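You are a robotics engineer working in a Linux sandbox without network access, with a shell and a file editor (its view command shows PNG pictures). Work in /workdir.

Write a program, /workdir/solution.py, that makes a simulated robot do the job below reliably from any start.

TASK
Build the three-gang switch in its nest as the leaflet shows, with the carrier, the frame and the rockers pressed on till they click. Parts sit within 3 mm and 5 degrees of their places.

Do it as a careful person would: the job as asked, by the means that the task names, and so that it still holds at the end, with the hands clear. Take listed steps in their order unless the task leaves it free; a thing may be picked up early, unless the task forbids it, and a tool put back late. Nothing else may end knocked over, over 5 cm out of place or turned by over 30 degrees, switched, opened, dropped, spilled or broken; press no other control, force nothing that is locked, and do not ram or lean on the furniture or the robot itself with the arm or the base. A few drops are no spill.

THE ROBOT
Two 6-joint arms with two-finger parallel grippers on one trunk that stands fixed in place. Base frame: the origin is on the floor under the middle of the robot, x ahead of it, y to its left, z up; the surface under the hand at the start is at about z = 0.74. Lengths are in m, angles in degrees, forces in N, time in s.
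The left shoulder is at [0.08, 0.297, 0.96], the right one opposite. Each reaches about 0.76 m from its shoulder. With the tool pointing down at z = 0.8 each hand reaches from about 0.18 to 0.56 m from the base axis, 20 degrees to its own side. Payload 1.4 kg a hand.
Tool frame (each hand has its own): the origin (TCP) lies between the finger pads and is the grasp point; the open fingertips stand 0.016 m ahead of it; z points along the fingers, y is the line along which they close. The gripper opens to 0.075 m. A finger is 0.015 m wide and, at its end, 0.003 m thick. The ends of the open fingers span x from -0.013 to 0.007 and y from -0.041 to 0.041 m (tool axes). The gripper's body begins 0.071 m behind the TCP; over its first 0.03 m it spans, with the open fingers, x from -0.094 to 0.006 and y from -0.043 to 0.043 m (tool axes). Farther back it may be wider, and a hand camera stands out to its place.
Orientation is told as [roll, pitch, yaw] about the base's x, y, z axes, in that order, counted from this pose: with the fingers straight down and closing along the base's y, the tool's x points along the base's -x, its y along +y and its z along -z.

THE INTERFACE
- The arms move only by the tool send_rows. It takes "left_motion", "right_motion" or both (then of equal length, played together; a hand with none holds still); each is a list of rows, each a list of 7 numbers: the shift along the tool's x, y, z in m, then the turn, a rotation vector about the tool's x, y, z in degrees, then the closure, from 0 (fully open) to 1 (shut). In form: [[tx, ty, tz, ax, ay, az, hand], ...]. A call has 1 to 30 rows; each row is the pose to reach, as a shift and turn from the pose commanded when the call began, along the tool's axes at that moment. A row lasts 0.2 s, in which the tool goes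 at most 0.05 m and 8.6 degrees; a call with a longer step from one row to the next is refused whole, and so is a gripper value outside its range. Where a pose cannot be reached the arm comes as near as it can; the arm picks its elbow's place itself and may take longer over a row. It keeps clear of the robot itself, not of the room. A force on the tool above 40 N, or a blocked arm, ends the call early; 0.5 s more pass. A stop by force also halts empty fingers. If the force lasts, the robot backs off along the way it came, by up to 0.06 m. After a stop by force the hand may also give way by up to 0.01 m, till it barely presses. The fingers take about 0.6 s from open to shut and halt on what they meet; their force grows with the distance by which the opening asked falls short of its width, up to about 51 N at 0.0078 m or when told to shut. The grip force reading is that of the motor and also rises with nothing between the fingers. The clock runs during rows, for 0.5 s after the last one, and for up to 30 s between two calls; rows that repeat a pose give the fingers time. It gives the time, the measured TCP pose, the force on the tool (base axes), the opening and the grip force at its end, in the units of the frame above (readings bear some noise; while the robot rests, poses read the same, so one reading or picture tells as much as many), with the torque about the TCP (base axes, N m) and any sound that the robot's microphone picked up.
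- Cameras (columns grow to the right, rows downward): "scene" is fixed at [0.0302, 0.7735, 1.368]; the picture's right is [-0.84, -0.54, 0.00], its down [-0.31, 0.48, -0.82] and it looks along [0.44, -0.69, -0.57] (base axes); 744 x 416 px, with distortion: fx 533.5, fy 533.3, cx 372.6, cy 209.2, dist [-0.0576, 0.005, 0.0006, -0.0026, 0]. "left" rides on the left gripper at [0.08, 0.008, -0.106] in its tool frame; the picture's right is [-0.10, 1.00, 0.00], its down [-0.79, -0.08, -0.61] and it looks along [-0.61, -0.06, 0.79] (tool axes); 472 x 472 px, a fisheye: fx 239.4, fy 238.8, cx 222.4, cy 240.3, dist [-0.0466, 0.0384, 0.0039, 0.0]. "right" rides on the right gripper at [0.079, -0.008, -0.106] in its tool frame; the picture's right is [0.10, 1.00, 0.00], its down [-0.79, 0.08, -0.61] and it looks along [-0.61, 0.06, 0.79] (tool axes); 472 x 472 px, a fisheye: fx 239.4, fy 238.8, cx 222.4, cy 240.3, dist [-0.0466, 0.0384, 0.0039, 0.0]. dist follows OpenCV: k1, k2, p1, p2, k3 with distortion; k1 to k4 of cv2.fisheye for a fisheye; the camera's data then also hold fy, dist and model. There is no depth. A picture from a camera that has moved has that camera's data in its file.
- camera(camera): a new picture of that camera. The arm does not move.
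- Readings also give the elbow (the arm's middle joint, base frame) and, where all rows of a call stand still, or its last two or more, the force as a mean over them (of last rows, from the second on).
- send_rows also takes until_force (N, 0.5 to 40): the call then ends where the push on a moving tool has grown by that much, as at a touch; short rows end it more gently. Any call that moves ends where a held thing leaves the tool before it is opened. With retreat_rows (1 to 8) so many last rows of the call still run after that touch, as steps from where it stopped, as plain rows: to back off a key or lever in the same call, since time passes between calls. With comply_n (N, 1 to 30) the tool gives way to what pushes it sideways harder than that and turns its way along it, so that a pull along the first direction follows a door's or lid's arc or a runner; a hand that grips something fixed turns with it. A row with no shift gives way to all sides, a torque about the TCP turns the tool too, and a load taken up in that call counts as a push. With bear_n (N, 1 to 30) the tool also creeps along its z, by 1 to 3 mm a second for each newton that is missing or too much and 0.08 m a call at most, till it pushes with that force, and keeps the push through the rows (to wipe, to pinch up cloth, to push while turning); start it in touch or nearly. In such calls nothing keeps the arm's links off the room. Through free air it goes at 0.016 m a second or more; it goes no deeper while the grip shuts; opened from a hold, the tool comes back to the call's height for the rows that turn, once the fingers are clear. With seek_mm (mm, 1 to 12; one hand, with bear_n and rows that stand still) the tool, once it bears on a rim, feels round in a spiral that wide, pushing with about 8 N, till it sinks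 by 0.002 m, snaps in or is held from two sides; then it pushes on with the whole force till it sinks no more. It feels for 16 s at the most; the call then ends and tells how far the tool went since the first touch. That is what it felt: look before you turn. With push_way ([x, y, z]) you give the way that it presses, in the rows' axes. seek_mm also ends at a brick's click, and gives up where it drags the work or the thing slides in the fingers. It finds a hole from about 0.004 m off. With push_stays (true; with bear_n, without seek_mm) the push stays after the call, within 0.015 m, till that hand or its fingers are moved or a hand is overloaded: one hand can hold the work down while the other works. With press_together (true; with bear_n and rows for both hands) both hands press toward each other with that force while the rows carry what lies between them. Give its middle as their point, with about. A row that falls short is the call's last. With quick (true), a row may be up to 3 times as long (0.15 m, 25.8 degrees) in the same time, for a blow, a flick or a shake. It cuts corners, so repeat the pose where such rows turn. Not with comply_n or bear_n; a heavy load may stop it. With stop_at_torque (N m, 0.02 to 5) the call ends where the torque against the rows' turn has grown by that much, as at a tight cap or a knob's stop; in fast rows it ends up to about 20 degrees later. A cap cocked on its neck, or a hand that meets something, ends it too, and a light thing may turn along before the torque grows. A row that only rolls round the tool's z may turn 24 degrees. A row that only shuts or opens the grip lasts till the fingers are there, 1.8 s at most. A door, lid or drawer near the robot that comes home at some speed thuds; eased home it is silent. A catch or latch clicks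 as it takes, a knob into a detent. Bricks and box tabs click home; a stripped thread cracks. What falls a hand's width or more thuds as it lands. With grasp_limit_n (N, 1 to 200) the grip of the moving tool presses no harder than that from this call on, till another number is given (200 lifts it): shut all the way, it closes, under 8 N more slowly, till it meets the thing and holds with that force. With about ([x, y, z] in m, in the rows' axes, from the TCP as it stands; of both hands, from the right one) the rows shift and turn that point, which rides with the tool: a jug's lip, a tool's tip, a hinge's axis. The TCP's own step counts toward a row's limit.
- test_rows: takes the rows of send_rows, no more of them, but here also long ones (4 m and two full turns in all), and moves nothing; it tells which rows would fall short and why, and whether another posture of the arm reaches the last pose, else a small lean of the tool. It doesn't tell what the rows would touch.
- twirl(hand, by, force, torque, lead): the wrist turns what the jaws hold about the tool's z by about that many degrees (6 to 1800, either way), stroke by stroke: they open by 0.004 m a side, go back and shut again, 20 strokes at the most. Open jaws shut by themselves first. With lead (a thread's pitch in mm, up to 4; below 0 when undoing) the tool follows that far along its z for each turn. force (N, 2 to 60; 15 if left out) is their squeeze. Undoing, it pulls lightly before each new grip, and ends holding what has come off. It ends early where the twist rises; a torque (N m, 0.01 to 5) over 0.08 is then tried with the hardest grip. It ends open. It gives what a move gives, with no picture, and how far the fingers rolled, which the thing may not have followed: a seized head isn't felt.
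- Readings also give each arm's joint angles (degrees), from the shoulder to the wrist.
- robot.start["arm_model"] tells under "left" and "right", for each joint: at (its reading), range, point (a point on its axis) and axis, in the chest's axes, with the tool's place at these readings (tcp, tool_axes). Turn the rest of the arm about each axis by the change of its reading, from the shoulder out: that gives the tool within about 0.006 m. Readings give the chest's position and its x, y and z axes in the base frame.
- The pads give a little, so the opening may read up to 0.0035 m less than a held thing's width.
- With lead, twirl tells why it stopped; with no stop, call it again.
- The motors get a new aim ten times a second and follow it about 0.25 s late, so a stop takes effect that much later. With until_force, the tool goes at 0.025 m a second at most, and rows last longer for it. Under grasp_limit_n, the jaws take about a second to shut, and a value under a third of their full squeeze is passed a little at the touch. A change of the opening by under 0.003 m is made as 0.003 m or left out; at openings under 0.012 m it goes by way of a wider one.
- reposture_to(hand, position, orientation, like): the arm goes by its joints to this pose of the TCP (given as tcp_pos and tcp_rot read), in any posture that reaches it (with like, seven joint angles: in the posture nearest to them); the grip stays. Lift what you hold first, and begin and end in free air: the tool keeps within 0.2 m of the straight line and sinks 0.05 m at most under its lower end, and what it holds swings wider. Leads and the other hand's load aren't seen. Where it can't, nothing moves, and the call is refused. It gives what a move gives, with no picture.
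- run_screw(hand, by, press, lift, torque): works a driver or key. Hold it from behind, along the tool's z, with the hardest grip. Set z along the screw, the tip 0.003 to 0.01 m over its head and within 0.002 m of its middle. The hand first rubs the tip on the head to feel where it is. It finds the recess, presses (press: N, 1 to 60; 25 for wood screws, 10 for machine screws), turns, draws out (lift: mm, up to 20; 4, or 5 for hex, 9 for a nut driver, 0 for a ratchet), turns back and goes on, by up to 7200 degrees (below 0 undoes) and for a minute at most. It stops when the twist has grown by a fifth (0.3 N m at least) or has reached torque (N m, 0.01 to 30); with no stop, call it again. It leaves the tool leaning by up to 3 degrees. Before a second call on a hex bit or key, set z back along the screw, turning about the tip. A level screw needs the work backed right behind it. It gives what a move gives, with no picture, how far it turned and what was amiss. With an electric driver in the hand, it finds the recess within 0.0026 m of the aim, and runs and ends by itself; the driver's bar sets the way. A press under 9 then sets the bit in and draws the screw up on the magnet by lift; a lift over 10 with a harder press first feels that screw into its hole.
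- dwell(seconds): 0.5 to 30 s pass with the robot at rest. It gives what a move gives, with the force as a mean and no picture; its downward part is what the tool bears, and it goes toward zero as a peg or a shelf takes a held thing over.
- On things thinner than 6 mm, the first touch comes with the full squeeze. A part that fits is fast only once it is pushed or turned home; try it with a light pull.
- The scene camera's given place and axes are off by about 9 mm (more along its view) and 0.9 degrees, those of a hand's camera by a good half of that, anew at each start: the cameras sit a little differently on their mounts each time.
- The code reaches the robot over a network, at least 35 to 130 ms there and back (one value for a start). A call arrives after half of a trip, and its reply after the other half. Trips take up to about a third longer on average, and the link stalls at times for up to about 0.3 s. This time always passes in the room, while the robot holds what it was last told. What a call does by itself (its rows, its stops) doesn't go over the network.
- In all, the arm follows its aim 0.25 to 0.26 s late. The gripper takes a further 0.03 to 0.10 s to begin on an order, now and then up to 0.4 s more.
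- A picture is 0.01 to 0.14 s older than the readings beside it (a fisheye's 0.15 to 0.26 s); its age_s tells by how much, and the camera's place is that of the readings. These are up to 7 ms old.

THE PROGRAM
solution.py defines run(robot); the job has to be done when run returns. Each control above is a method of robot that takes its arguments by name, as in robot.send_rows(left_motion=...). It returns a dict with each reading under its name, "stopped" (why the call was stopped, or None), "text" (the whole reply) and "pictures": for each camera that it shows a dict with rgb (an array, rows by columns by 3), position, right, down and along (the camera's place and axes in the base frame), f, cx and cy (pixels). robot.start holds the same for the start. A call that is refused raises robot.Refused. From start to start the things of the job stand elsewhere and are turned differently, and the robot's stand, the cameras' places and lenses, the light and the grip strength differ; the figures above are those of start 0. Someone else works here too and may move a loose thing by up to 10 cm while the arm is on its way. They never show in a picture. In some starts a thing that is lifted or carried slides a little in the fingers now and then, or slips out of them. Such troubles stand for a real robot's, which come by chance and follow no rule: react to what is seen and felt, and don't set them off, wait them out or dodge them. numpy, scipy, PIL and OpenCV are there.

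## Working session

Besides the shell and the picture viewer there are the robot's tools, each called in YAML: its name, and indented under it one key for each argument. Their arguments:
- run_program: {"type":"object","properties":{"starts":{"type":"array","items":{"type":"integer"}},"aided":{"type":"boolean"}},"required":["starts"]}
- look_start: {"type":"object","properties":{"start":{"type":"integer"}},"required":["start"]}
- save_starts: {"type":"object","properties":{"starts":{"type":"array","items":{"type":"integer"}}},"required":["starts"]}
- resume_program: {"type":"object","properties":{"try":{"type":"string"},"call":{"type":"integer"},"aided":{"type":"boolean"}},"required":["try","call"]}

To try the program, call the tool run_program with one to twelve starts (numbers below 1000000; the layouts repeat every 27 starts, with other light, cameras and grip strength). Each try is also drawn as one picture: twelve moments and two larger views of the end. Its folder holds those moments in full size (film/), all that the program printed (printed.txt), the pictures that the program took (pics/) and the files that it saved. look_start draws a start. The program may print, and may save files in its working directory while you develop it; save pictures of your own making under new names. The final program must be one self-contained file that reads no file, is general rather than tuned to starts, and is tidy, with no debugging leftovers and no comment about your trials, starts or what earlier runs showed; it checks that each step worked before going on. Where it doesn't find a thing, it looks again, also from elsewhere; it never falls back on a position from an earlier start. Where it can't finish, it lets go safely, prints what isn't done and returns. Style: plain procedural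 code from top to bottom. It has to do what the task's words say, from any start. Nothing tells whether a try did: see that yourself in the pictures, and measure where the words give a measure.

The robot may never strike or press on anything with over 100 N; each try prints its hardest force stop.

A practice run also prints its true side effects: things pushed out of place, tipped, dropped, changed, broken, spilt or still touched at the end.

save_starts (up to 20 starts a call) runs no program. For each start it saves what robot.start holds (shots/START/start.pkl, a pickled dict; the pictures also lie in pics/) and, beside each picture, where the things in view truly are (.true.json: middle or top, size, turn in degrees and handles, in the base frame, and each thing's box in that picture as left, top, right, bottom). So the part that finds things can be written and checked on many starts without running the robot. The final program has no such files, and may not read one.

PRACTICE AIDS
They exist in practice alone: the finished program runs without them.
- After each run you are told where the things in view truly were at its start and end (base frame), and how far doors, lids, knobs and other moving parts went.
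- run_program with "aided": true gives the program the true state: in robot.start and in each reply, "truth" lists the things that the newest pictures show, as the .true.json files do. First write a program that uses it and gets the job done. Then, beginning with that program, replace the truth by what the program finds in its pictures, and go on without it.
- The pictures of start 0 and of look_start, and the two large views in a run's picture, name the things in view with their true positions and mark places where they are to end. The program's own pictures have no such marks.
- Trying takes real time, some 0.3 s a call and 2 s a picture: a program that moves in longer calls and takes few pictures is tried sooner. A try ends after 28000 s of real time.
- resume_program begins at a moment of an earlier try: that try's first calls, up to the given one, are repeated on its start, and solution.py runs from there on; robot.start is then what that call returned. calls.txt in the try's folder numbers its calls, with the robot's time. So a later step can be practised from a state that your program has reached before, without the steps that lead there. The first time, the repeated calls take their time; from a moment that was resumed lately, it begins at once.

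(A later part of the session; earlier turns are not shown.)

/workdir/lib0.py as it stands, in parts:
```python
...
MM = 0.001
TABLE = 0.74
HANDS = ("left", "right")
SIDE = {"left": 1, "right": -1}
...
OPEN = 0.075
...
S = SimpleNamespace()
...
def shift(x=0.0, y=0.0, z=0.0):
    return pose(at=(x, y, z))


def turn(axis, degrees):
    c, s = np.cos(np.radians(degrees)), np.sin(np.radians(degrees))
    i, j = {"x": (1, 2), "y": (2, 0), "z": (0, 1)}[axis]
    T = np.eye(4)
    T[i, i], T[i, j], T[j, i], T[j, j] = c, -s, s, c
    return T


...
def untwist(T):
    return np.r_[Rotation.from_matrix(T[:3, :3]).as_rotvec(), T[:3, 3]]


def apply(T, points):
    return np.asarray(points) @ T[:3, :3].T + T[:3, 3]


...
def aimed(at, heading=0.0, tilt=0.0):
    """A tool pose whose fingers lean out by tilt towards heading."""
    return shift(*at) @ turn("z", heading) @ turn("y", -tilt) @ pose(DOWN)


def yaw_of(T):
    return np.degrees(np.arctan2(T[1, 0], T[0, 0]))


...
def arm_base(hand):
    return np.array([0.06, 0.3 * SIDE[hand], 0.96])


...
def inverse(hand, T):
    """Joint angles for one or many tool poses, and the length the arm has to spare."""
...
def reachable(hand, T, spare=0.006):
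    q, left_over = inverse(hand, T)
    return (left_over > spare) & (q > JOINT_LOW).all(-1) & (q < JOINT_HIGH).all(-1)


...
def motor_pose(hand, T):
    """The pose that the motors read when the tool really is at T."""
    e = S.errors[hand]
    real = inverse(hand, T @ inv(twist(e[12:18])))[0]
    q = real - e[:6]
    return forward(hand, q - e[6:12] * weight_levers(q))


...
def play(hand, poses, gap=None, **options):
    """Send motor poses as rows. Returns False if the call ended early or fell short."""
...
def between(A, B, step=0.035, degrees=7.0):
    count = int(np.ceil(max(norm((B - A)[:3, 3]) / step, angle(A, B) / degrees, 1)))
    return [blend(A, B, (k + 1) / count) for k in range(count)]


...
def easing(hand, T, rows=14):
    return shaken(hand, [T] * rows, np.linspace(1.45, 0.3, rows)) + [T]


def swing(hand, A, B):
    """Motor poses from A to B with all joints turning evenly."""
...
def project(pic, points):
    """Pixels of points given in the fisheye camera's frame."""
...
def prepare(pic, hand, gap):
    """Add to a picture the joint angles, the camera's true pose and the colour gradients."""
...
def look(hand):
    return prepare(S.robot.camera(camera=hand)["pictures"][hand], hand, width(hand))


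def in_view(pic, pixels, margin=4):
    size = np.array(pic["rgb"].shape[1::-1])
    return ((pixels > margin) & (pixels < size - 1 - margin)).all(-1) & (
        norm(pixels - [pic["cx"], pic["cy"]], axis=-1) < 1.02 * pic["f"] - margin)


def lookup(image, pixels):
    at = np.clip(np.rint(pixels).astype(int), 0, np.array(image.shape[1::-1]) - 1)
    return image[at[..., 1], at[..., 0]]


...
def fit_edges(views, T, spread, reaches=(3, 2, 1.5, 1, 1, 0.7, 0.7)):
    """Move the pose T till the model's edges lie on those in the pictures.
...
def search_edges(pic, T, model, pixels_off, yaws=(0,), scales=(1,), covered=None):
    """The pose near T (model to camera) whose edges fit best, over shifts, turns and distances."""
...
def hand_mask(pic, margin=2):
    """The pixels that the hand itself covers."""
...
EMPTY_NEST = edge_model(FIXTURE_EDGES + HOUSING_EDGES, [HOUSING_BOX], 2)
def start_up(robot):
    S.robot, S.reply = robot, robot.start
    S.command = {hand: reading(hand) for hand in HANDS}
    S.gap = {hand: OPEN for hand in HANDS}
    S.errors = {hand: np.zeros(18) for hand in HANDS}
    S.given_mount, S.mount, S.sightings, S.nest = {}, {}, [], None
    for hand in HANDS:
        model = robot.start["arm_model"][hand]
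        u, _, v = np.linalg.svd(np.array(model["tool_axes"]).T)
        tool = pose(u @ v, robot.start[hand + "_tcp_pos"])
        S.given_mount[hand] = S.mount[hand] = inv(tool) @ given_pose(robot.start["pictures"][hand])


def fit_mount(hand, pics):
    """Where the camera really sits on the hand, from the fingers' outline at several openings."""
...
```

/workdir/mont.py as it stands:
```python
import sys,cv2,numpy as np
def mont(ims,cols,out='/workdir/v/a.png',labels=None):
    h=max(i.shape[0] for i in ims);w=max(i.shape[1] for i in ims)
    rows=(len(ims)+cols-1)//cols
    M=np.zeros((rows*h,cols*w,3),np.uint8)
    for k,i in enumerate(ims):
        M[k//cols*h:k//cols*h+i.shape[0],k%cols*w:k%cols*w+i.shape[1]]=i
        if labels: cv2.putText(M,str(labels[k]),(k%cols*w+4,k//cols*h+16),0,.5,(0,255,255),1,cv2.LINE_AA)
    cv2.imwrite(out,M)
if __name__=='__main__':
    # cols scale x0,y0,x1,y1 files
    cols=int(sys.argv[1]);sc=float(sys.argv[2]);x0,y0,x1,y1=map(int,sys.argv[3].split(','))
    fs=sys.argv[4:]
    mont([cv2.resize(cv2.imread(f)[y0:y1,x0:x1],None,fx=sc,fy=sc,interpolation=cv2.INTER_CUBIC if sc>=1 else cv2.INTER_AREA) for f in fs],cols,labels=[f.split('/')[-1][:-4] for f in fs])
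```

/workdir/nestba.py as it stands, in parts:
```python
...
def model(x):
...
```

View /workdir/v/a.png

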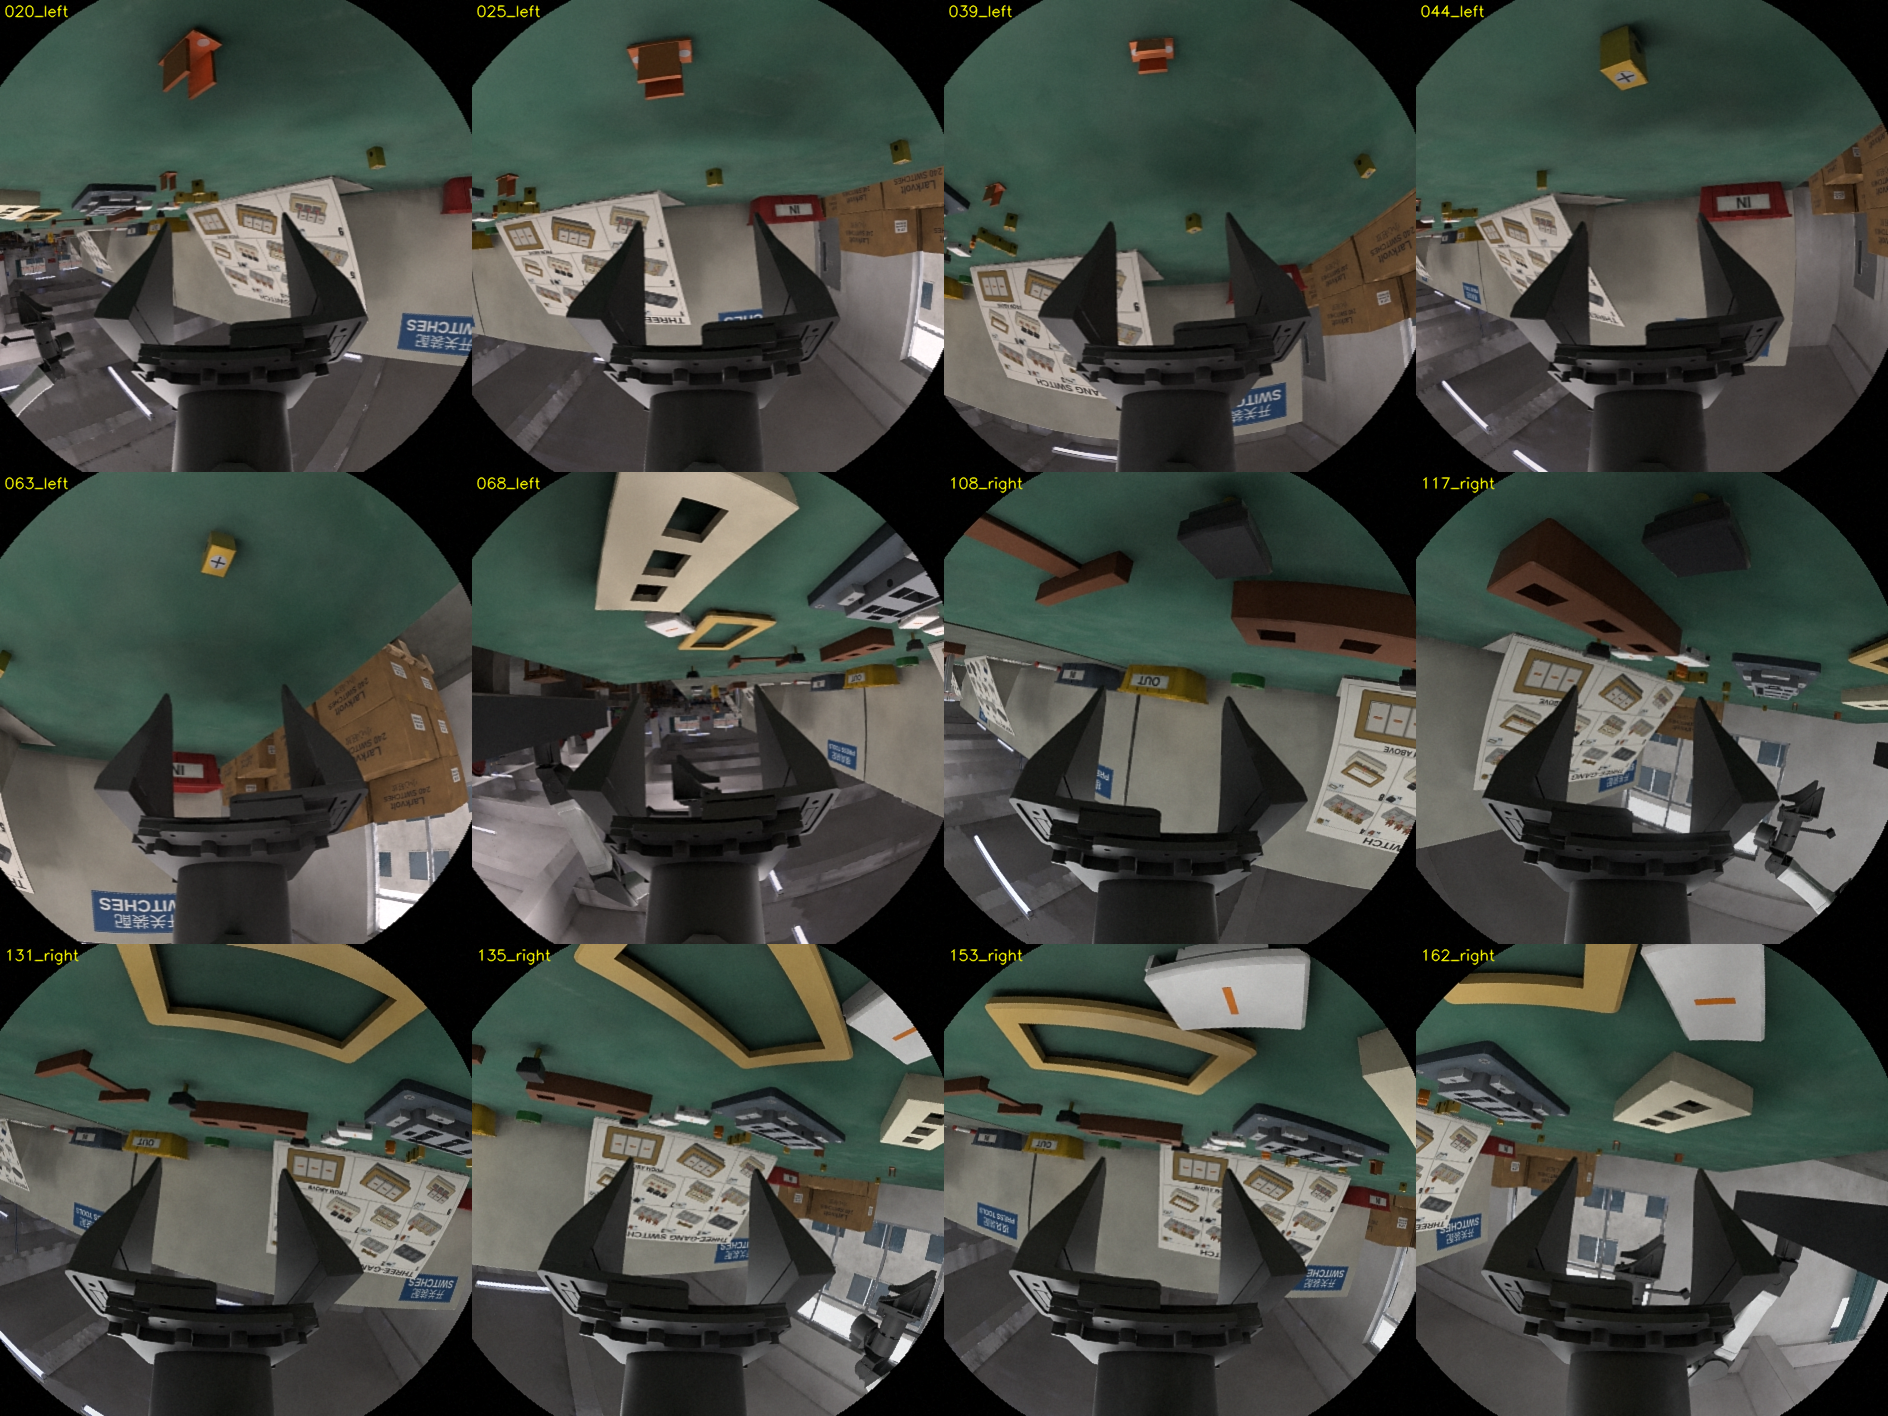

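```bash
cd /workdir && python - <<'E'
import cv2,numpy as np
from mont import mont
ims=[];lab=[]
for s in range(0,30):
    for c in ('left',):
        im=cv2.imread(f'shots/{s}/pics/000_{c}.png')[10:250,40:440]
        ims.append(cv2.resize(im,None,fx=.8,fy=.8,interpolation=cv2.INTER_AREA));lab.append(s)
mont(ims,5,labels=lab)
E
```

```text
(no output)
```

View /workdir/v/a.png

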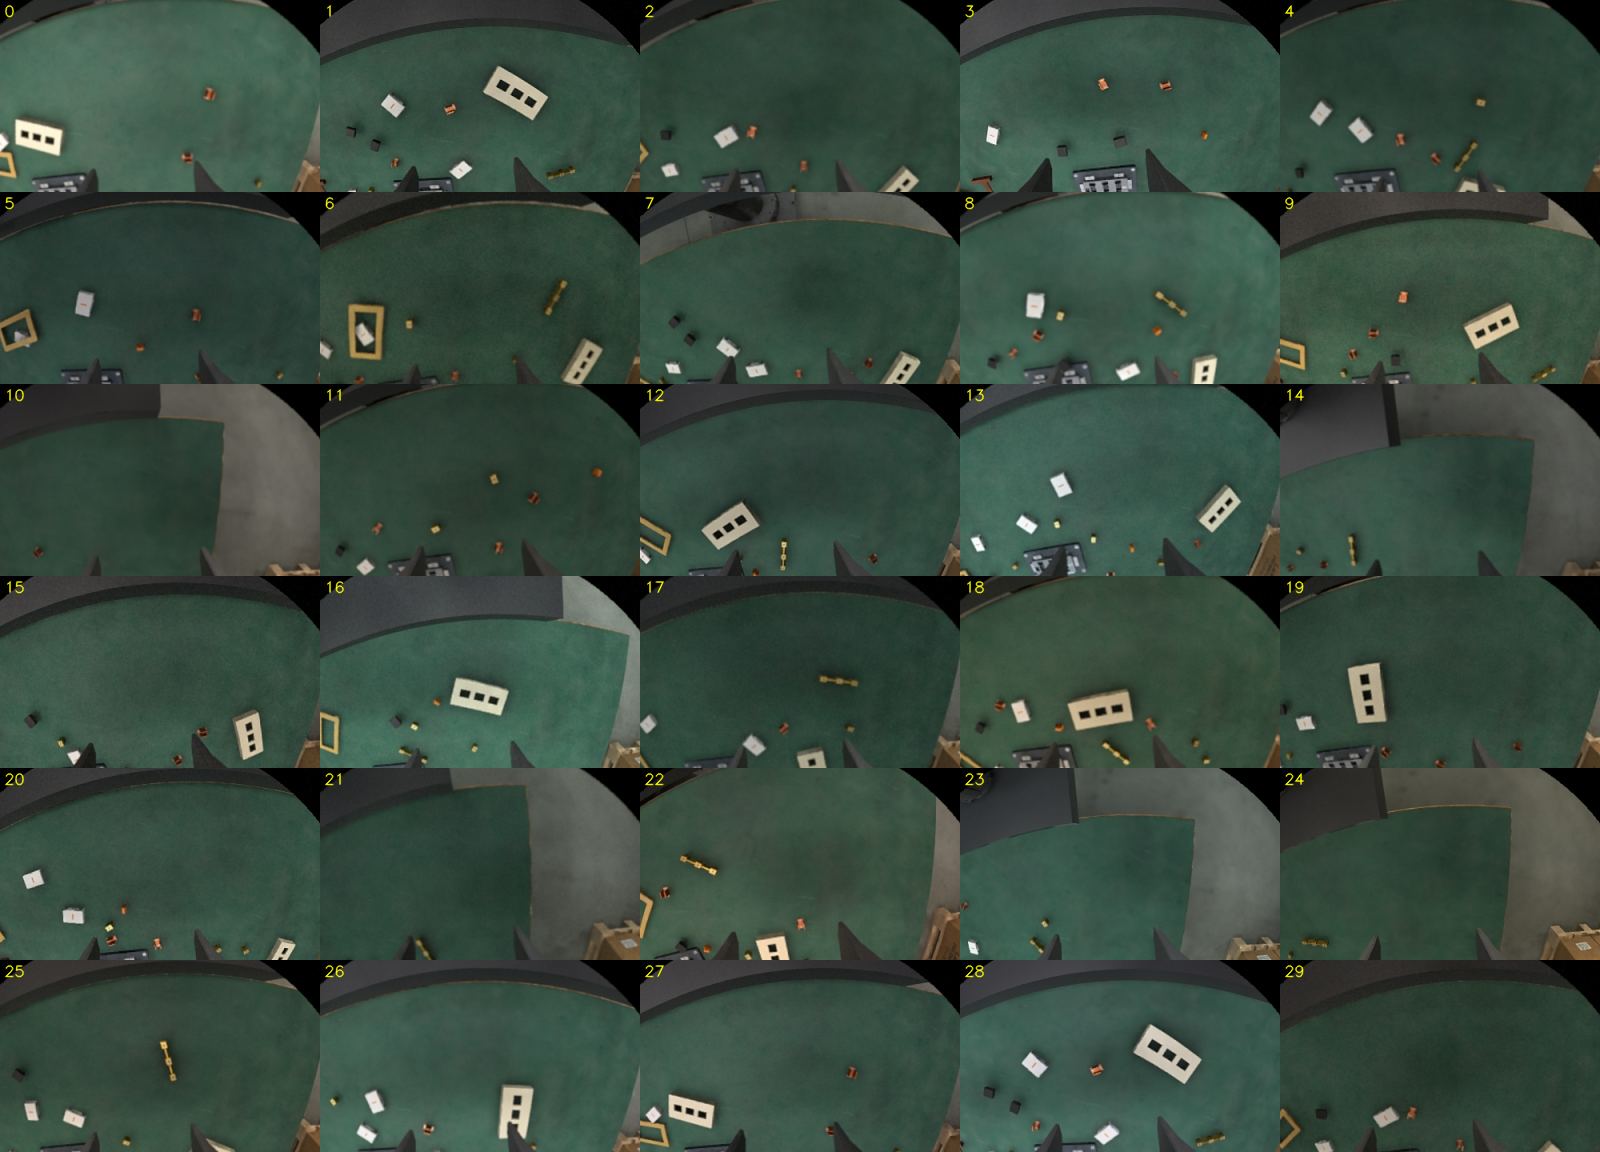

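```bash
cd /workdir && cat > lib1.py <<'E'
from lib0 import *

CAMERA_BOX = np.array([(80 + a, b, -106 + c) for a, c in ((20, 5), (-5, 22), (5, -25), (25, -15)) for b in (-28, 28)]) * MM
HAND_CORNERS = np.vstack([CAMERA_BOX, np.array([(x, y, z) for x, z in ((7, 16), (-13, 16), (7, -71), (-94, -71))
                                                for y in (-43, 43)]) * MM])
SAFE = TABLE + 0.075


def lifted(T, level=SAFE):
    """The pose raised till all of the hand is above the level."""
    return shift(z=max(0, level - apply(T, HAND_CORNERS)[:, 2].min())) @ T


def drawn_in(hand, T):
    """The pose, brought towards the arm's base till the arm reaches it."""
    way = (arm_base(hand) - T[:3, 3]) * [1, 1, 0]
    for back in np.arange(0, 0.2, 0.004):
        if inverse(hand, shift(*way / norm(way) * back) @ T)[1] > 0.004:
            break
    return shift(*way / norm(way) * back) @ T


def travel(hand, T, gap=None, level=SAFE, ease=False):
    """To the true pose T by way of the free room above the table."""
    goal = motor_pose(hand, T)
    first, last = (drawn_in(hand, lifted(P, level)) for P in (S.command[hand], goal))
    poses = [S.command[hand]]
    for P in [first] + [drawn_in(hand, lifted(P, level)) for P in swing(hand, first, last)] + [goal]:
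        poses += between(poses[-1], P, 0.045, 8.3)
    return play(hand, poses[1:] + (easing(hand, goal) if ease else [goal] * 2), gap)


def park(hand, gap=None):
    return travel(hand, aimed((0.27, 0.45 * SIDE[hand], 0.93), 15 * SIDE[hand]), gap)
E
cat > dev.py <<'E'
import pickle,sys,time,traceback
import numpy as np
from lib0 import S
LOG=[]
def keep(pic,**k):
    LOG.append(dict({a:b for a,b in pic.items() if a not in('dx','dy')},**k))
def dump():
    st={k:v for k,v in S.robot.start.items()}
    pickle.dump(dict(start=st,log=LOG),open('log.pkl','wb'))
class Fake:
    def __init__(s,start): s.start=start
def r1(v,k=1): return np.round(np.asarray(v,float),k).tolist()
E
cat > solution.py <<'E'
import sys;sys.path.insert(0,'/workdir')
from lib1 import *
from dev import *
def run(robot):
    start_up(robot)
    for hand in HANDS: park(hand)
    for hand in HANDS:
        s=SIDE[hand]
        for (x,y,tilt) in [(0.35,0.42,15),(0.35,0.12,15),(0.58,0.10,27),(0.58,0.42,27)]:
            travel(hand,aimed((x,y*s,0.92),0,tilt),OPEN); keep(look(hand),tag='survey')
        for gap in (0.075,0.045,0.015):
            travel(hand,aimed((0.3,0.42*s,0.88),0,-20),gap);play(hand,[S.command[hand]]*3); keep(look(hand),tag='finger')
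        park(hand,OPEN)
    dump()
E
python - <<'E'
import sys;sys.path.insert(0,'/workdir')
from lib1 import *
for h in HANDS:
  s=SIDE[h]
  for (x,y,tilt) in [(0.35,0.42,15),(0.35,0.12,15),(0.58,0.10,27),(0.58,0.42,27),(0.3,0.42,-20)]:
    T=aimed((x,y*s,0.92),0,tilt);print(reachable(h,T),np.round(np.degrees(inverse(h,T)[0])),round(inverse(h,T)[1],3))
E
```

```text
True [-23.   7. 111.  49.  84. -22.] 0.174
True [ 32.  13. 103.  51.  98.  31.] 0.15
False [ 22.  59.  31.  65. 100.  20.] 0.006
True [-14.  47.  53.  53.  84. -12.] 0.03
True [-20.  27.  92.  80.  97. -18.] 0.115
True [-23.   7. 111.  49.  84. -22.] 0.174
True [ 32.  13. 103.  51.  98.  31.] 0.15
False [ 22.  59.  31.  65. 100.  20.] 0.006
True [-14.  47.  53.  53.  84. -12.] 0.03
True [-20.  27.  92.  80.  97. -18.] 0.115
```

```bash
cd /workdir && sed -i 's/(0.58,0.10,27)/(0.56,0.11,27)/' solution.py
```

```text
(no output)
```

run_program:
  starts: [5,18,13,7,10,23]

```text
start 5: the program ran to its end; ended at 62 s after 38 calls; force stops 0; side effects: none; picture: runs/009_start5/film.png
truly, at the start (base frame, m): common bar middle [0.626, 0.14, 0.749], turned -74.0 degrees; neon lamp block middle [0.416, 0.201, 0.749], turned -175.0 degrees; screw terminal middle [0.702, 0.143, 0.749], turned 141.0 degrees; seesaw contact middle [0.527, 0.245, 0.749], turned 101.0 degrees; plunger toggle middle [0.607, -0.371, 0.753], turned 168.0 degrees; screw terminal middle [0.648, 0.229, 0.749], turned -110.0 degrees; seesaw contact middle [0.49, 0.324, 0.749], turned -153.0 degrees; plunger toggle middle [0.709, -0.172, 0.753], turned 140.0 degrees; screw terminal middle [0.483, 0.53, 0.749], turned 138.0 degrees; seesaw contact middle [0.353, 0.303, 0.749], turned 84.0 degrees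; plunger toggle middle [0.679, 0.002, 0.753], turned 76.0 degrees; toggle carrier middle [0.616, 0.386, 0.749], turned -138.0 degrees; gold frame middle [0.357, -0.08, 0.751], turned -81.0 degrees; white rocker middle [0.623, 0.058, 0.746], turned 1.0 degrees; white rocker middle [0.322, 0.104, 0.746], turned 69.0 degrees; white rocker middle [0.377, -0.069, 0.746], turned 151.0 degrees
truly, at the end (base frame, m): common bar middle [0.626, 0.14, 0.749], turned -74.0 degrees; neon lamp block middle [0.416, 0.201, 0.749], turned -175.0 degrees; screw terminal middle [0.702, 0.143, 0.749], turned 141.0 degrees; seesaw contact middle [0.527, 0.245, 0.749], turned 101.0 degrees; plunger toggle middle [0.607, -0.371, 0.753], turned 168.0 degrees; screw terminal middle [0.648, 0.229, 0.749], turned -110.0 degrees; seesaw contact middle [0.49, 0.324, 0.749], turned -153.0 degrees; plunger toggle middle [0.709, -0.172, 0.753], turned 140.0 degrees; screw terminal middle [0.483, 0.53, 0.749], turned 138.0 degrees; seesaw contact middle [0.353, 0.303, 0.749], turned 84.0 degrees; plunger toggle middle [0.679, 0.002, 0.753], turned 76.0 degrees; toggle carrier middle [0.616, 0.386, 0.749], turned -138.0 degrees; gold frame middle [0.357, -0.08, 0.751], turned -81.0 degrees; white rocker middle [0.623, 0.058, 0.746], turned 1.0 degrees; white rocker middle [0.322, 0.104, 0.746], turned 69.0 degrees; white rocker middle [0.377, -0.069, 0.746], turned 151.0 degrees

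start 18: the program ran to its end; ended at 59 s after 38 calls; force stops 0; side effects: none; picture: runs/009_start18/film.png
truly, at the start (base frame, m): common bar middle [0.498, 0.199, 0.749], turned 39.0 degrees; neon lamp block middle [0.425, 0.092, 0.749], turned -15.0 degrees; screw terminal middle [0.488, 0.373, 0.749], turned 169.0 degrees; seesaw contact middle [0.352, -0.023, 0.749], turned 143.0 degrees; plunger toggle middle [0.65, -0.013, 0.753], turned 17.0 degrees; screw terminal middle [0.541, 0.411, 0.749], turned -100.0 degrees; seesaw contact middle [0.613, 0.186, 0.749], turned -31.0 degrees; plunger toggle middle [0.387, -0.088, 0.753], turned -50.0 degrees; screw terminal middle [0.588, -0.064, 0.749], turned -15.0 degrees; seesaw contact middle [0.439, 0.272, 0.749], turned 119.0 degrees; plunger toggle middle [0.625, -0.279, 0.753], turned -160.0 degrees; toggle carrier middle [0.399, 0.18, 0.749], turned -85.0 degrees; gold frame middle [0.512, -0.213, 0.744], turned -140.0 degrees; white rocker middle [0.376, 0.021, 0.746], turned -89.0 degrees; white rocker middle [0.739, -0.214, 0.746], turned -38.0 degrees; white rocker middle [0.531, -0.107, 0.746], turned 128.0 degrees
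truly, at the end (base frame, m): common bar middle [0.498, 0.199, 0.749], turned 39.0 degrees; neon lamp block middle [0.425, 0.092, 0.749], turned -15.0 degrees; screw terminal middle [0.488, 0.373, 0.749], turned 169.0 degrees; seesaw contact middle [0.352, -0.023, 0.749], turned 143.0 degrees; plunger toggle middle [0.65, -0.013, 0.753], turned 17.0 degrees; screw terminal middle [0.541, 0.411, 0.749], turned -100.0 degrees; seesaw contact middle [0.613, 0.186, 0.749], turned -31.0 degrees; plunger toggle middle [0.387, -0.088, 0.753], turned -50.0 degrees; screw terminal middle [0.588, -0.064, 0.749], turned -15.0 degrees; seesaw contact middle [0.439, 0.272, 0.749], turned 119.0 degrees; plunger toggle middle [0.625, -0.279, 0.753], turned -160.0 degrees; toggle carrier middle [0.399, 0.18, 0.749], turned -85.0 degrees; gold frame middle [0.512, -0.213, 0.744], turned -140.0 degrees; white rocker middle [0.376, 0.021, 0.746], turned -89.0 degrees; white rocker middle [0.739, -0.214, 0.746], turned -38.0 degrees; white rocker middle [0.531, -0.107, 0.746], turned 128.0 degrees

start 13: the program ran to its end; ended at 56 s after 38 calls; force stops 0; side effects: none; picture: runs/009_start13/film.png
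truly, at the start (base frame, m): common bar middle [0.569, 0.375, 0.749], turned -105.0 degrees; neon lamp block middle [0.505, 0.274, 0.749], turned -93.0 degrees; screw terminal middle [0.506, -0.032, 0.749], turned 123.0 degrees; seesaw contact middle [0.664, 0.404, 0.749], turned 47.0 degrees; plunger toggle middle [0.599, 0.031, 0.753], turned -155.0 degrees; screw terminal middle [0.462, 0.19, 0.749], turned 167.0 degrees; seesaw contact middle [0.589, 0.213, 0.749], turned -5.0 degrees; plunger toggle middle [0.542, -0.14, 0.753], turned 88.0 degrees; screw terminal middle [0.409, 0.122, 0.749], turned 180.0 degrees; seesaw contact middle [0.518, 0.447, 0.749], turned -76.0 degrees; plunger toggle middle [0.32, -0.155, 0.753], turned -44.0 degrees; toggle carrier middle [0.418, 0.491, 0.749], turned -40.0 degrees; gold frame middle [0.527, -0.282, 0.753], turned -89.0 degrees; white rocker middle [0.328, 0.151, 0.746], turned 101.0 degrees; white rocker middle [0.396, 0.051, 0.746], turned 128.0 degrees; white rocker middle [0.414, -0.111, 0.746], turned -95.0 degrees
truly, at the end (base frame, m): common bar middle [0.569, 0.375, 0.749], turned -105.0 degrees; neon lamp block middle [0.505, 0.274, 0.749], turned -93.0 degrees; screw terminal middle [0.506, -0.032, 0.749], turned 123.0 degrees; seesaw contact middle [0.664, 0.404, 0.749], turned 47.0 degrees; plunger toggle middle [0.599, 0.031, 0.753], turned -155.0 degrees; screw terminal middle [0.462, 0.19, 0.749], turned 167.0 degrees; seesaw contact middle [0.589, 0.213, 0.749], turned -5.0 degrees; plunger toggle middle [0.542, -0.14, 0.753], turned 88.0 degrees; screw terminal middle [0.409, 0.122, 0.749], turned 180.0 degrees; seesaw contact middle [0.518, 0.447, 0.749], turned -76.0 degrees; plunger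 toggle middle [0.32, -0.155, 0.753], turned -44.0 degrees; toggle carrier middle [0.418, 0.491, 0.749], turned -40.0 degrees; gold frame middle [0.527, -0.282, 0.753], turned -89.0 degrees; white rocker middle [0.328, 0.151, 0.746], turned 101.0 degrees; white rocker middle [0.396, 0.051, 0.746], turned 128.0 degrees; white rocker middle [0.414, -0.111, 0.746], turned -95.0 degrees

start 7: the program ran to its end; ended at 57 s after 38 calls; force stops 0; side effects: none; picture: runs/009_start7/film.png
truly, at the start (base frame, m): common bar middle [0.541, -0.176, 0.749], turned 13.0 degrees; neon lamp block middle [0.518, 0.325, 0.749], turned -22.0 degrees; screw terminal middle [0.568, 0.084, 0.749], turned 122.0 degrees; seesaw contact middle [0.487, 0.363, 0.749], turned 57.0 degrees; plunger toggle middle [0.348, -0.039, 0.753], turned 118.0 degrees; screw terminal middle [0.6, 0.28, 0.749], turned -100.0 degrees; seesaw contact middle [0.512, 0.208, 0.749], turned 93.0 degrees; plunger toggle middle [0.731, -0.028, 0.753], turned 124.0 degrees; screw terminal middle [0.669, 0.154, 0.749], turned -42.0 degrees; seesaw contact middle [0.602, 0.238, 0.749], turned -146.0 degrees; plunger toggle middle [0.395, -0.016, 0.753], turned 38.0 degrees; toggle carrier middle [0.521, 0.45, 0.749], turned -20.0 degrees; gold frame middle [0.56, -0.274, 0.744], turned -128.0 degrees; white rocker middle [0.475, -0.114, 0.746], turned 173.0 degrees; white rocker middle [0.434, 0.063, 0.746], turned -49.0 degrees; white rocker middle [0.494, 0.116, 0.746], turned 8.0 degrees
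truly, at the end (base frame, m): common bar middle [0.541, -0.176, 0.749], turned 13.0 degrees; neon lamp block middle [0.518, 0.325, 0.749], turned -22.0 degrees; screw terminal middle [0.568, 0.084, 0.749], turned 122.0 degrees; seesaw contact middle [0.487, 0.363, 0.749], turned 57.0 degrees; plunger toggle middle [0.348, -0.039, 0.753], turned 118.0 degrees; screw terminal middle [0.6, 0.28, 0.749], turned -100.0 degrees; seesaw contact middle [0.512, 0.208, 0.749], turned 93.0 degrees; plunger toggle middle [0.731, -0.028, 0.753], turned 124.0 degrees; screw terminal middle [0.669, 0.154, 0.749], turned -42.0 degrees; seesaw contact middle [0.602, 0.238, 0.749], turned -146.0 degrees; plunger toggle middle [0.395, -0.016, 0.753], turned 38.0 degrees; toggle carrier middle [0.521, 0.45, 0.749], turned -20.0 degrees; gold frame middle [0.56, -0.274, 0.744], turned -128.0 degrees; white rocker middle [0.475, -0.114, 0.746], turned 173.0 degrees; white rocker middle [0.434, 0.063, 0.746], turned -49.0 degrees; white rocker middle [0.494, 0.116, 0.746], turned 8.0 degrees

start 10: the program ran to its end; ended at 58 s after 38 calls; force stops 0; side effects: none; picture: runs/009_start10/film.png
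truly, at the start (base frame, m): common bar middle [0.527, 0.095, 0.749], turned 73.0 degrees; neon lamp block middle [0.646, 0.279, 0.749], turned 164.0 degrees; screw terminal middle [0.588, 0.291, 0.749], turned -17.0 degrees; seesaw contact middle [0.351, -0.134, 0.749], turned 30.0 degrees; plunger toggle middle [0.376, -0.069, 0.753], turned 161.0 degrees; screw terminal middle [0.5, 0.261, 0.749], turned 109.0 degrees; seesaw contact middle [0.479, 0.042, 0.749], turned 30.0 degrees; plunger toggle middle [0.393, -0.257, 0.753], turned 139.0 degrees; screw terminal middle [0.597, 0.067, 0.749], turned 168.0 degrees; seesaw contact middle [0.385, 0.176, 0.749], turned -59.0 degrees; plunger toggle middle [0.539, -0.187, 0.753], turned 156.0 degrees; toggle carrier middle [0.663, 0.129, 0.749], turned -99.0 degrees; gold frame middle [0.559, -0.489, 0.752], turned -106.0 degrees; white rocker middle [0.682, -0.041, 0.746], turned -41.0 degrees; white rocker middle [0.609, -0.079, 0.746], turned 127.0 degrees; white rocker middle [0.471, -0.255, 0.746], turned 69.0 degrees
truly, at the end (base frame, m): common bar middle [0.527, 0.095, 0.749], turned 73.0 degrees; neon lamp block middle [0.646, 0.279, 0.749], turned 164.0 degrees; screw terminal middle [0.588, 0.291, 0.749], turned -17.0 degrees; seesaw contact middle [0.351, -0.134, 0.749], turned 30.0 degrees; plunger toggle middle [0.376, -0.069, 0.753], turned 161.0 degrees; screw terminal middle [0.5, 0.261, 0.749], turned 109.0 degrees; seesaw contact middle [0.479, 0.042, 0.749], turned 30.0 degrees; plunger toggle middle [0.393, -0.257, 0.753], turned 139.0 degrees; screw terminal middle [0.597, 0.067, 0.749], turned 168.0 degrees; seesaw contact middle [0.385, 0.176, 0.749], turned -59.0 degrees; plunger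 toggle middle [0.539, -0.187, 0.753], turned 156.0 degrees; toggle carrier middle [0.663, 0.129, 0.749], turned -99.0 degrees; gold frame middle [0.559, -0.489, 0.752], turned -106.0 degrees; white rocker middle [0.682, -0.041, 0.746], turned -41.0 degrees; white rocker middle [0.609, -0.079, 0.746], turned 127.0 degrees; white rocker middle [0.471, -0.255, 0.746], turned 69.0 degrees

start 23: the program ran to its end; ended at 58 s after 38 calls; force stops 0; side effects: none; picture: runs/009_start23/film.png
truly, at the start (base frame, m): common bar middle [0.436, 0.296, 0.749], turned 30.0 degrees; neon lamp block middle [0.537, 0.203, 0.749], turned 29.0 degrees; screw terminal middle [0.627, 0.057, 0.749], turned 27.0 degrees; seesaw contact middle [0.69, 0.075, 0.749], turned -121.0 degrees; plunger toggle middle [0.394, -0.3, 0.753], turned -31.0 degrees; screw terminal middle [0.593, 0.193, 0.749], turned 95.0 degrees; seesaw contact middle [0.496, 0.174, 0.749], turned 37.0 degrees; plunger toggle middle [0.689, -0.142, 0.753], turned -107.0 degrees; screw terminal middle [0.363, 0.325, 0.749], turned 27.0 degrees; seesaw contact middle [0.288, 0.103, 0.749], turned -137.0 degrees; plunger toggle middle [0.6, 0.149, 0.753], turned -49.0 degrees; toggle carrier middle [0.616, 0.369, 0.749], turned -164.0 degrees; gold frame middle [0.476, -0.439, 0.744], turned 147.0 degrees; white rocker middle [0.784, -0.242, 0.746], turned -75.0 degrees; white rocker middle [0.417, 0.069, 0.746], turned 72.0 degrees; white rocker middle [0.402, -0.068, 0.746], turned 94.0 degrees
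truly, at the end (base frame, m): common bar middle [0.436, 0.296, 0.749], turned 30.0 degrees; neon lamp block middle [0.537, 0.203, 0.749], turned 29.0 degrees; screw terminal middle [0.627, 0.057, 0.749], turned 27.0 degrees; seesaw contact middle [0.69, 0.075, 0.749], turned -121.0 degrees; plunger toggle middle [0.394, -0.3, 0.753], turned -31.0 degrees; screw terminal middle [0.593, 0.193, 0.749], turned 95.0 degrees; seesaw contact middle [0.496, 0.174, 0.749], turned 37.0 degrees; plunger toggle middle [0.689, -0.142, 0.753], turned -107.0 degrees; screw terminal middle [0.363, 0.325, 0.749], turned 27.0 degrees; seesaw contact middle [0.288, 0.103, 0.749], turned -137.0 degrees; plunger toggle middle [0.6, 0.149, 0.753], turned -49.0 degrees; toggle carrier middle [0.616, 0.369, 0.749], turned -164.0 degrees; gold frame middle [0.476, -0.439, 0.744], turned 147.0 degrees; white rocker middle [0.784, -0.242, 0.746], turned -75.0 degrees; white rocker middle [0.417, 0.069, 0.746], turned 72.0 degrees; white rocker middle [0.402, -0.068, 0.746], turned 94.0 degrees
```

```bash
cd /workdir && cat >> dev.py <<'E'
def load(d,tag=None):
    import lib0
    D=pickle.load(open(f'/workdir/runs/{d}/log.pkl','rb'))
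    lib0.start_up(Fake(D['start']))
    return [l for l in D['log'] if tag is None or l.get('tag')==tag]
def prep(l):
    import lib0
    return lib0.prepare(l,l['hand'],l['gap'])
def bgr(p): return np.ascontiguousarray(p['rgb'][...,::-1])
E
python - <<'E'
from dev import *
from mont import mont
L=load('009_start5','survey')
mont([bgr(p)[:330] for p in L],4)
E
```

```text
(no output)
```

View /workdir/v/a.png

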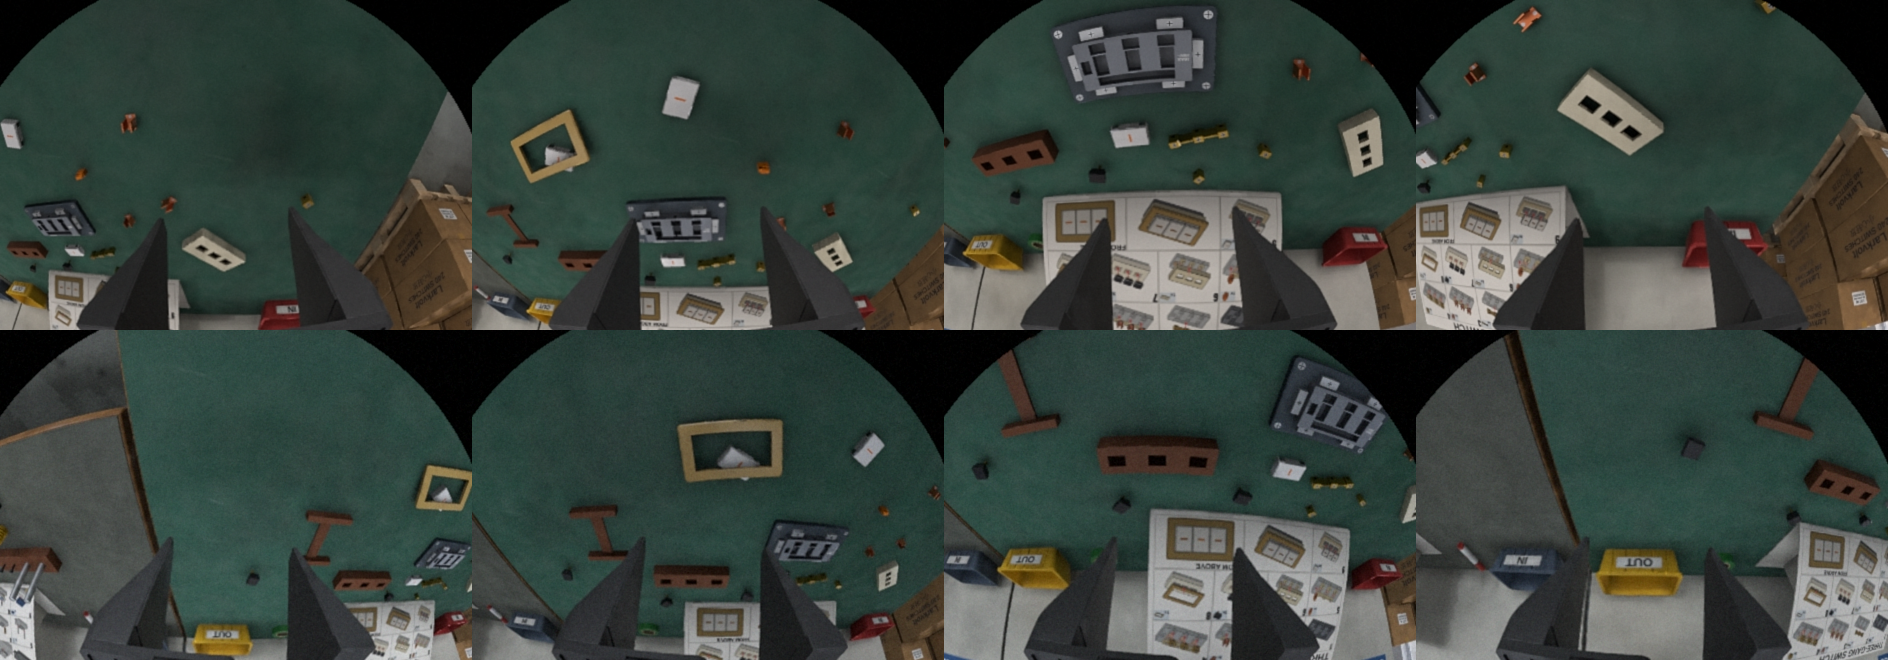

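```bash
cd /workdir && cat >> lib1.py <<'E'


# ---------------------------------------------------------------- colours

MAT = np.array([52.0, 88.0, 72.0], np.float32)


def balanced(pic):
    """The picture with its colours scaled so that the mat has its usual green."""
    if "balanced" not in pic:
        rgb = cv2.GaussianBlur(pic["rgb"].astype(np.float32), (0, 0), 0.8)
        some = cv2.blur(rgb, (5, 5))[::4, ::4].reshape(-1, 3)
        green = some[(some[:, 1] > 1.15 * some[:, 0] + 3) & (some[:, 1] > some[:, 2]) & (some[:, 2] > 0.5 * some[:, 1])]
        if len(green) > 200:
            S.gains[pic["hand"]] = MAT / np.median(green, axis=0)
        pic["balanced"] = rgb * S.gains[pic["hand"]]
    return pic["balanced"]


def chroma(rgb):
    """Redness, blueness and lightness."""
    r, g, b = np.moveaxis(np.log(rgb + 6), -1, 0)
    return r - g, b - g, g - np.log(MAT[1] + 6)


def from_above(pic, level, step=0.002):
    """The table as seen from above: colours, which of them are valid, and their places."""
    x, y = np.meshgrid(np.arange(0.2, 0.86, step), np.arange(-0.66, 0.66, step))
    places = np.dstack([x, y, np.full_like(x, level)])
    pixels = project(pic, apply(inv(pic["pose"]), places))
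    valid = in_view(pic, pixels) & ~lookup(hand_mask(pic, 4), pixels)
    return cv2.remap(balanced(pic), pixels.astype(np.float32), None, cv2.INTER_LINEAR), valid, places


# ---------------------------------------------------------------- finding the nest

NEST_TOP = TABLE + 0.024


def fit_nest(pic, guess, model=EMPTY_NEST, pixels_off=0, covered=None):
    """The nest's pose in the camera's frame, from a guess of it, and the share of its edges found."""
    covered = hand_mask(pic) if covered is None else covered
    if pixels_off:
        wide = pixels_off > 15
        guess = search_edges(pic, guess, model, pixels_off, (-9, -6, -3, 0, 3, 6, 9) if wide else (0,),
                             (0.94, 0.97, 1, 1.03, 1.06) if wide else (0.98, 1, 1.02), covered)
    return fit_edges([(pic, np.eye(4), model, covered)], guess, [2, 2, 2, 4, 4, 4])


def find_nest(pics):
    """The nest is the large blue-grey thing whose edges fit the model."""
    best = (0, None)
    for pic in pics:
        rgb, valid, places = from_above(pic, NEST_TOP - 0.012)
        red, blue, _ = chroma(rgb)
        mask = cv2.morphologyEx((valid & (red > -0.27) & (red < 0.12) & (blue > 0.02)).astype(np.uint8),
                                cv2.MORPH_CLOSE, np.ones((5, 5)))
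        count, labels, stats, _ = cv2.connectedComponentsWithStats(cv2.morphologyEx(mask, cv2.MORPH_OPEN, np.ones((9, 9))))
        for k in np.nonzero((stats[:, 4] > 2000) & (stats[:, 4] < 6500))[0]:
            middle, sides, slant = cv2.minAreaRect((places[labels == k][:, :2] / MM).astype(np.float32))
            for flip in (0, 180):
                guess = shift(middle[0] * MM, middle[1] * MM, NEST_TOP) @ turn("z", slant + flip + 90 * (sides[1] > sides[0]))
                T, score = fit_nest(pic, inv(pic["pose"]) @ guess, pixels_off=20)
                best = max(best, (score, (pic, T)), key=lambda found: found[0])
    return best
E
sed -i 's/    S.given_mount, S.mount, S.sightings, S.nest = {}, {}, \[\], None/    S.gains = {hand: np.ones(3, np.float32) for hand in HANDS}\n&/' lib0.py
cat > t1.py <<'E'
from lib1 import *
from dev import *
for d in ['009_start5','009_start18','009_start13','009_start7','009_start10','009_start23']:
    L=load(d)
    for h in HANDS:
        t=time.time()
        sc,M=fit_mount(h,[prep(l) for l in L if l['hand']==h and l['tag']=='finger'])
        S.mount[h]=M;t1=time.time()-t
        out=[]
        for l in L:
            if l['hand']==h and l['tag']=='survey':
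                s,f=find_nest([prep(l)])
                if f is None: out.append('-');continue
                N=f[0]['pose']@f[1]
                out.append(f'{s:.2f} {r1(N[:3,3]*1000,0)} {yaw_of(N):.0f}')
        print(d[4:],h,'%.2f'%sc,r1(untwist(inv(S.given_mount[h])@M)*[57,57,57,1e3,1e3,1e3]),'|',' | '.join(out),'%.1f %.1f'%(t1,time.time()-t))
E
python t1.py
```

```text
start5 left 0.81 [0.2, 0.0, 0.2, -2.2, -0.2, 6.2] | - | - | - | - 0.2 0.3
start5 right 0.78 [-0.2, -0.6, 0.0, -5.1, -0.2, 0.5] | - | - | - | - 0.1 0.3
start18 left 0.82 [0.4, 0.3, -0.5, -0.1, 0.9, 1.2] | - | - | - | - 0.2 0.3
start18 right 0.85 [0.4, -0.3, 0.2, -3.9, 2.6, 3.9] | - | - | - | - 0.2 0.3
start13 left 0.84 [0.2, 0.2, -0.2, -6.8, 3.5, 4.1] | - | - | - | - 0.2 0.3
start13 right 0.86 [0.8, 0.1, 0.3, 4.9, -0.4, 4.4] | - | - | - | - 0.2 0.3
start7 left 0.82 [0.2, -0.0, -0.1, 5.7, 3.1, -3.3] | - | - | - | - 0.2 0.3
start7 right 0.84 [-0.0, 0.1, 0.1, -1.8, -0.6, 5.0] | - | - | - | - 0.2 0.3
start10 left 0.81 [0.6, 0.2, -0.0, -3.1, -3.5, 8.7] | - | - | - | - 0.1 0.3
start10 right 0.83 [0.6, -0.3, 0.5, 1.3, -2.1, 4.8] | - | - | - | - 0.2 0.3
start23 left 0.86 [0.5, 0.6, -0.1, -1.5, 1.2, -1.6] | - | - | - | - 0.2 0.3
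start23 right 0.74 [0.6, -0.6, 0.2, -5.3, -4.3, 18.7] | - | - | - | - 0.2 0.3
```

```bash
cd /workdir && cat > t2.py <<'E'
from lib1 import *
from dev import *
from mont import mont
ims=[]
for d in ['009_start5','009_start18','009_start13','009_start7','009_start10','009_start23']:
    L=load(d,'survey')
    for k in (2,6):
        p=prep(L[k]);rgb,valid,pl=from_above(p,.752)
        red,blue,_=chroma(rgb)
        a=np.clip(rgb[...,::-1]*valid[...,None],0,255).astype(np.uint8)
        m=((red>-.27)&(red<.12)&(blue>.02)&valid)
        b=np.dstack([np.clip(128+blue*300,0,255),m*255,np.clip(128+red*300,0,255)]).astype(np.uint8)*valid[...,None]
        ims+=[a[220:460,80:300],b[220:460,80:300]]
mont(ims,8)
E
python t2.py
```

```text
(no output)
```

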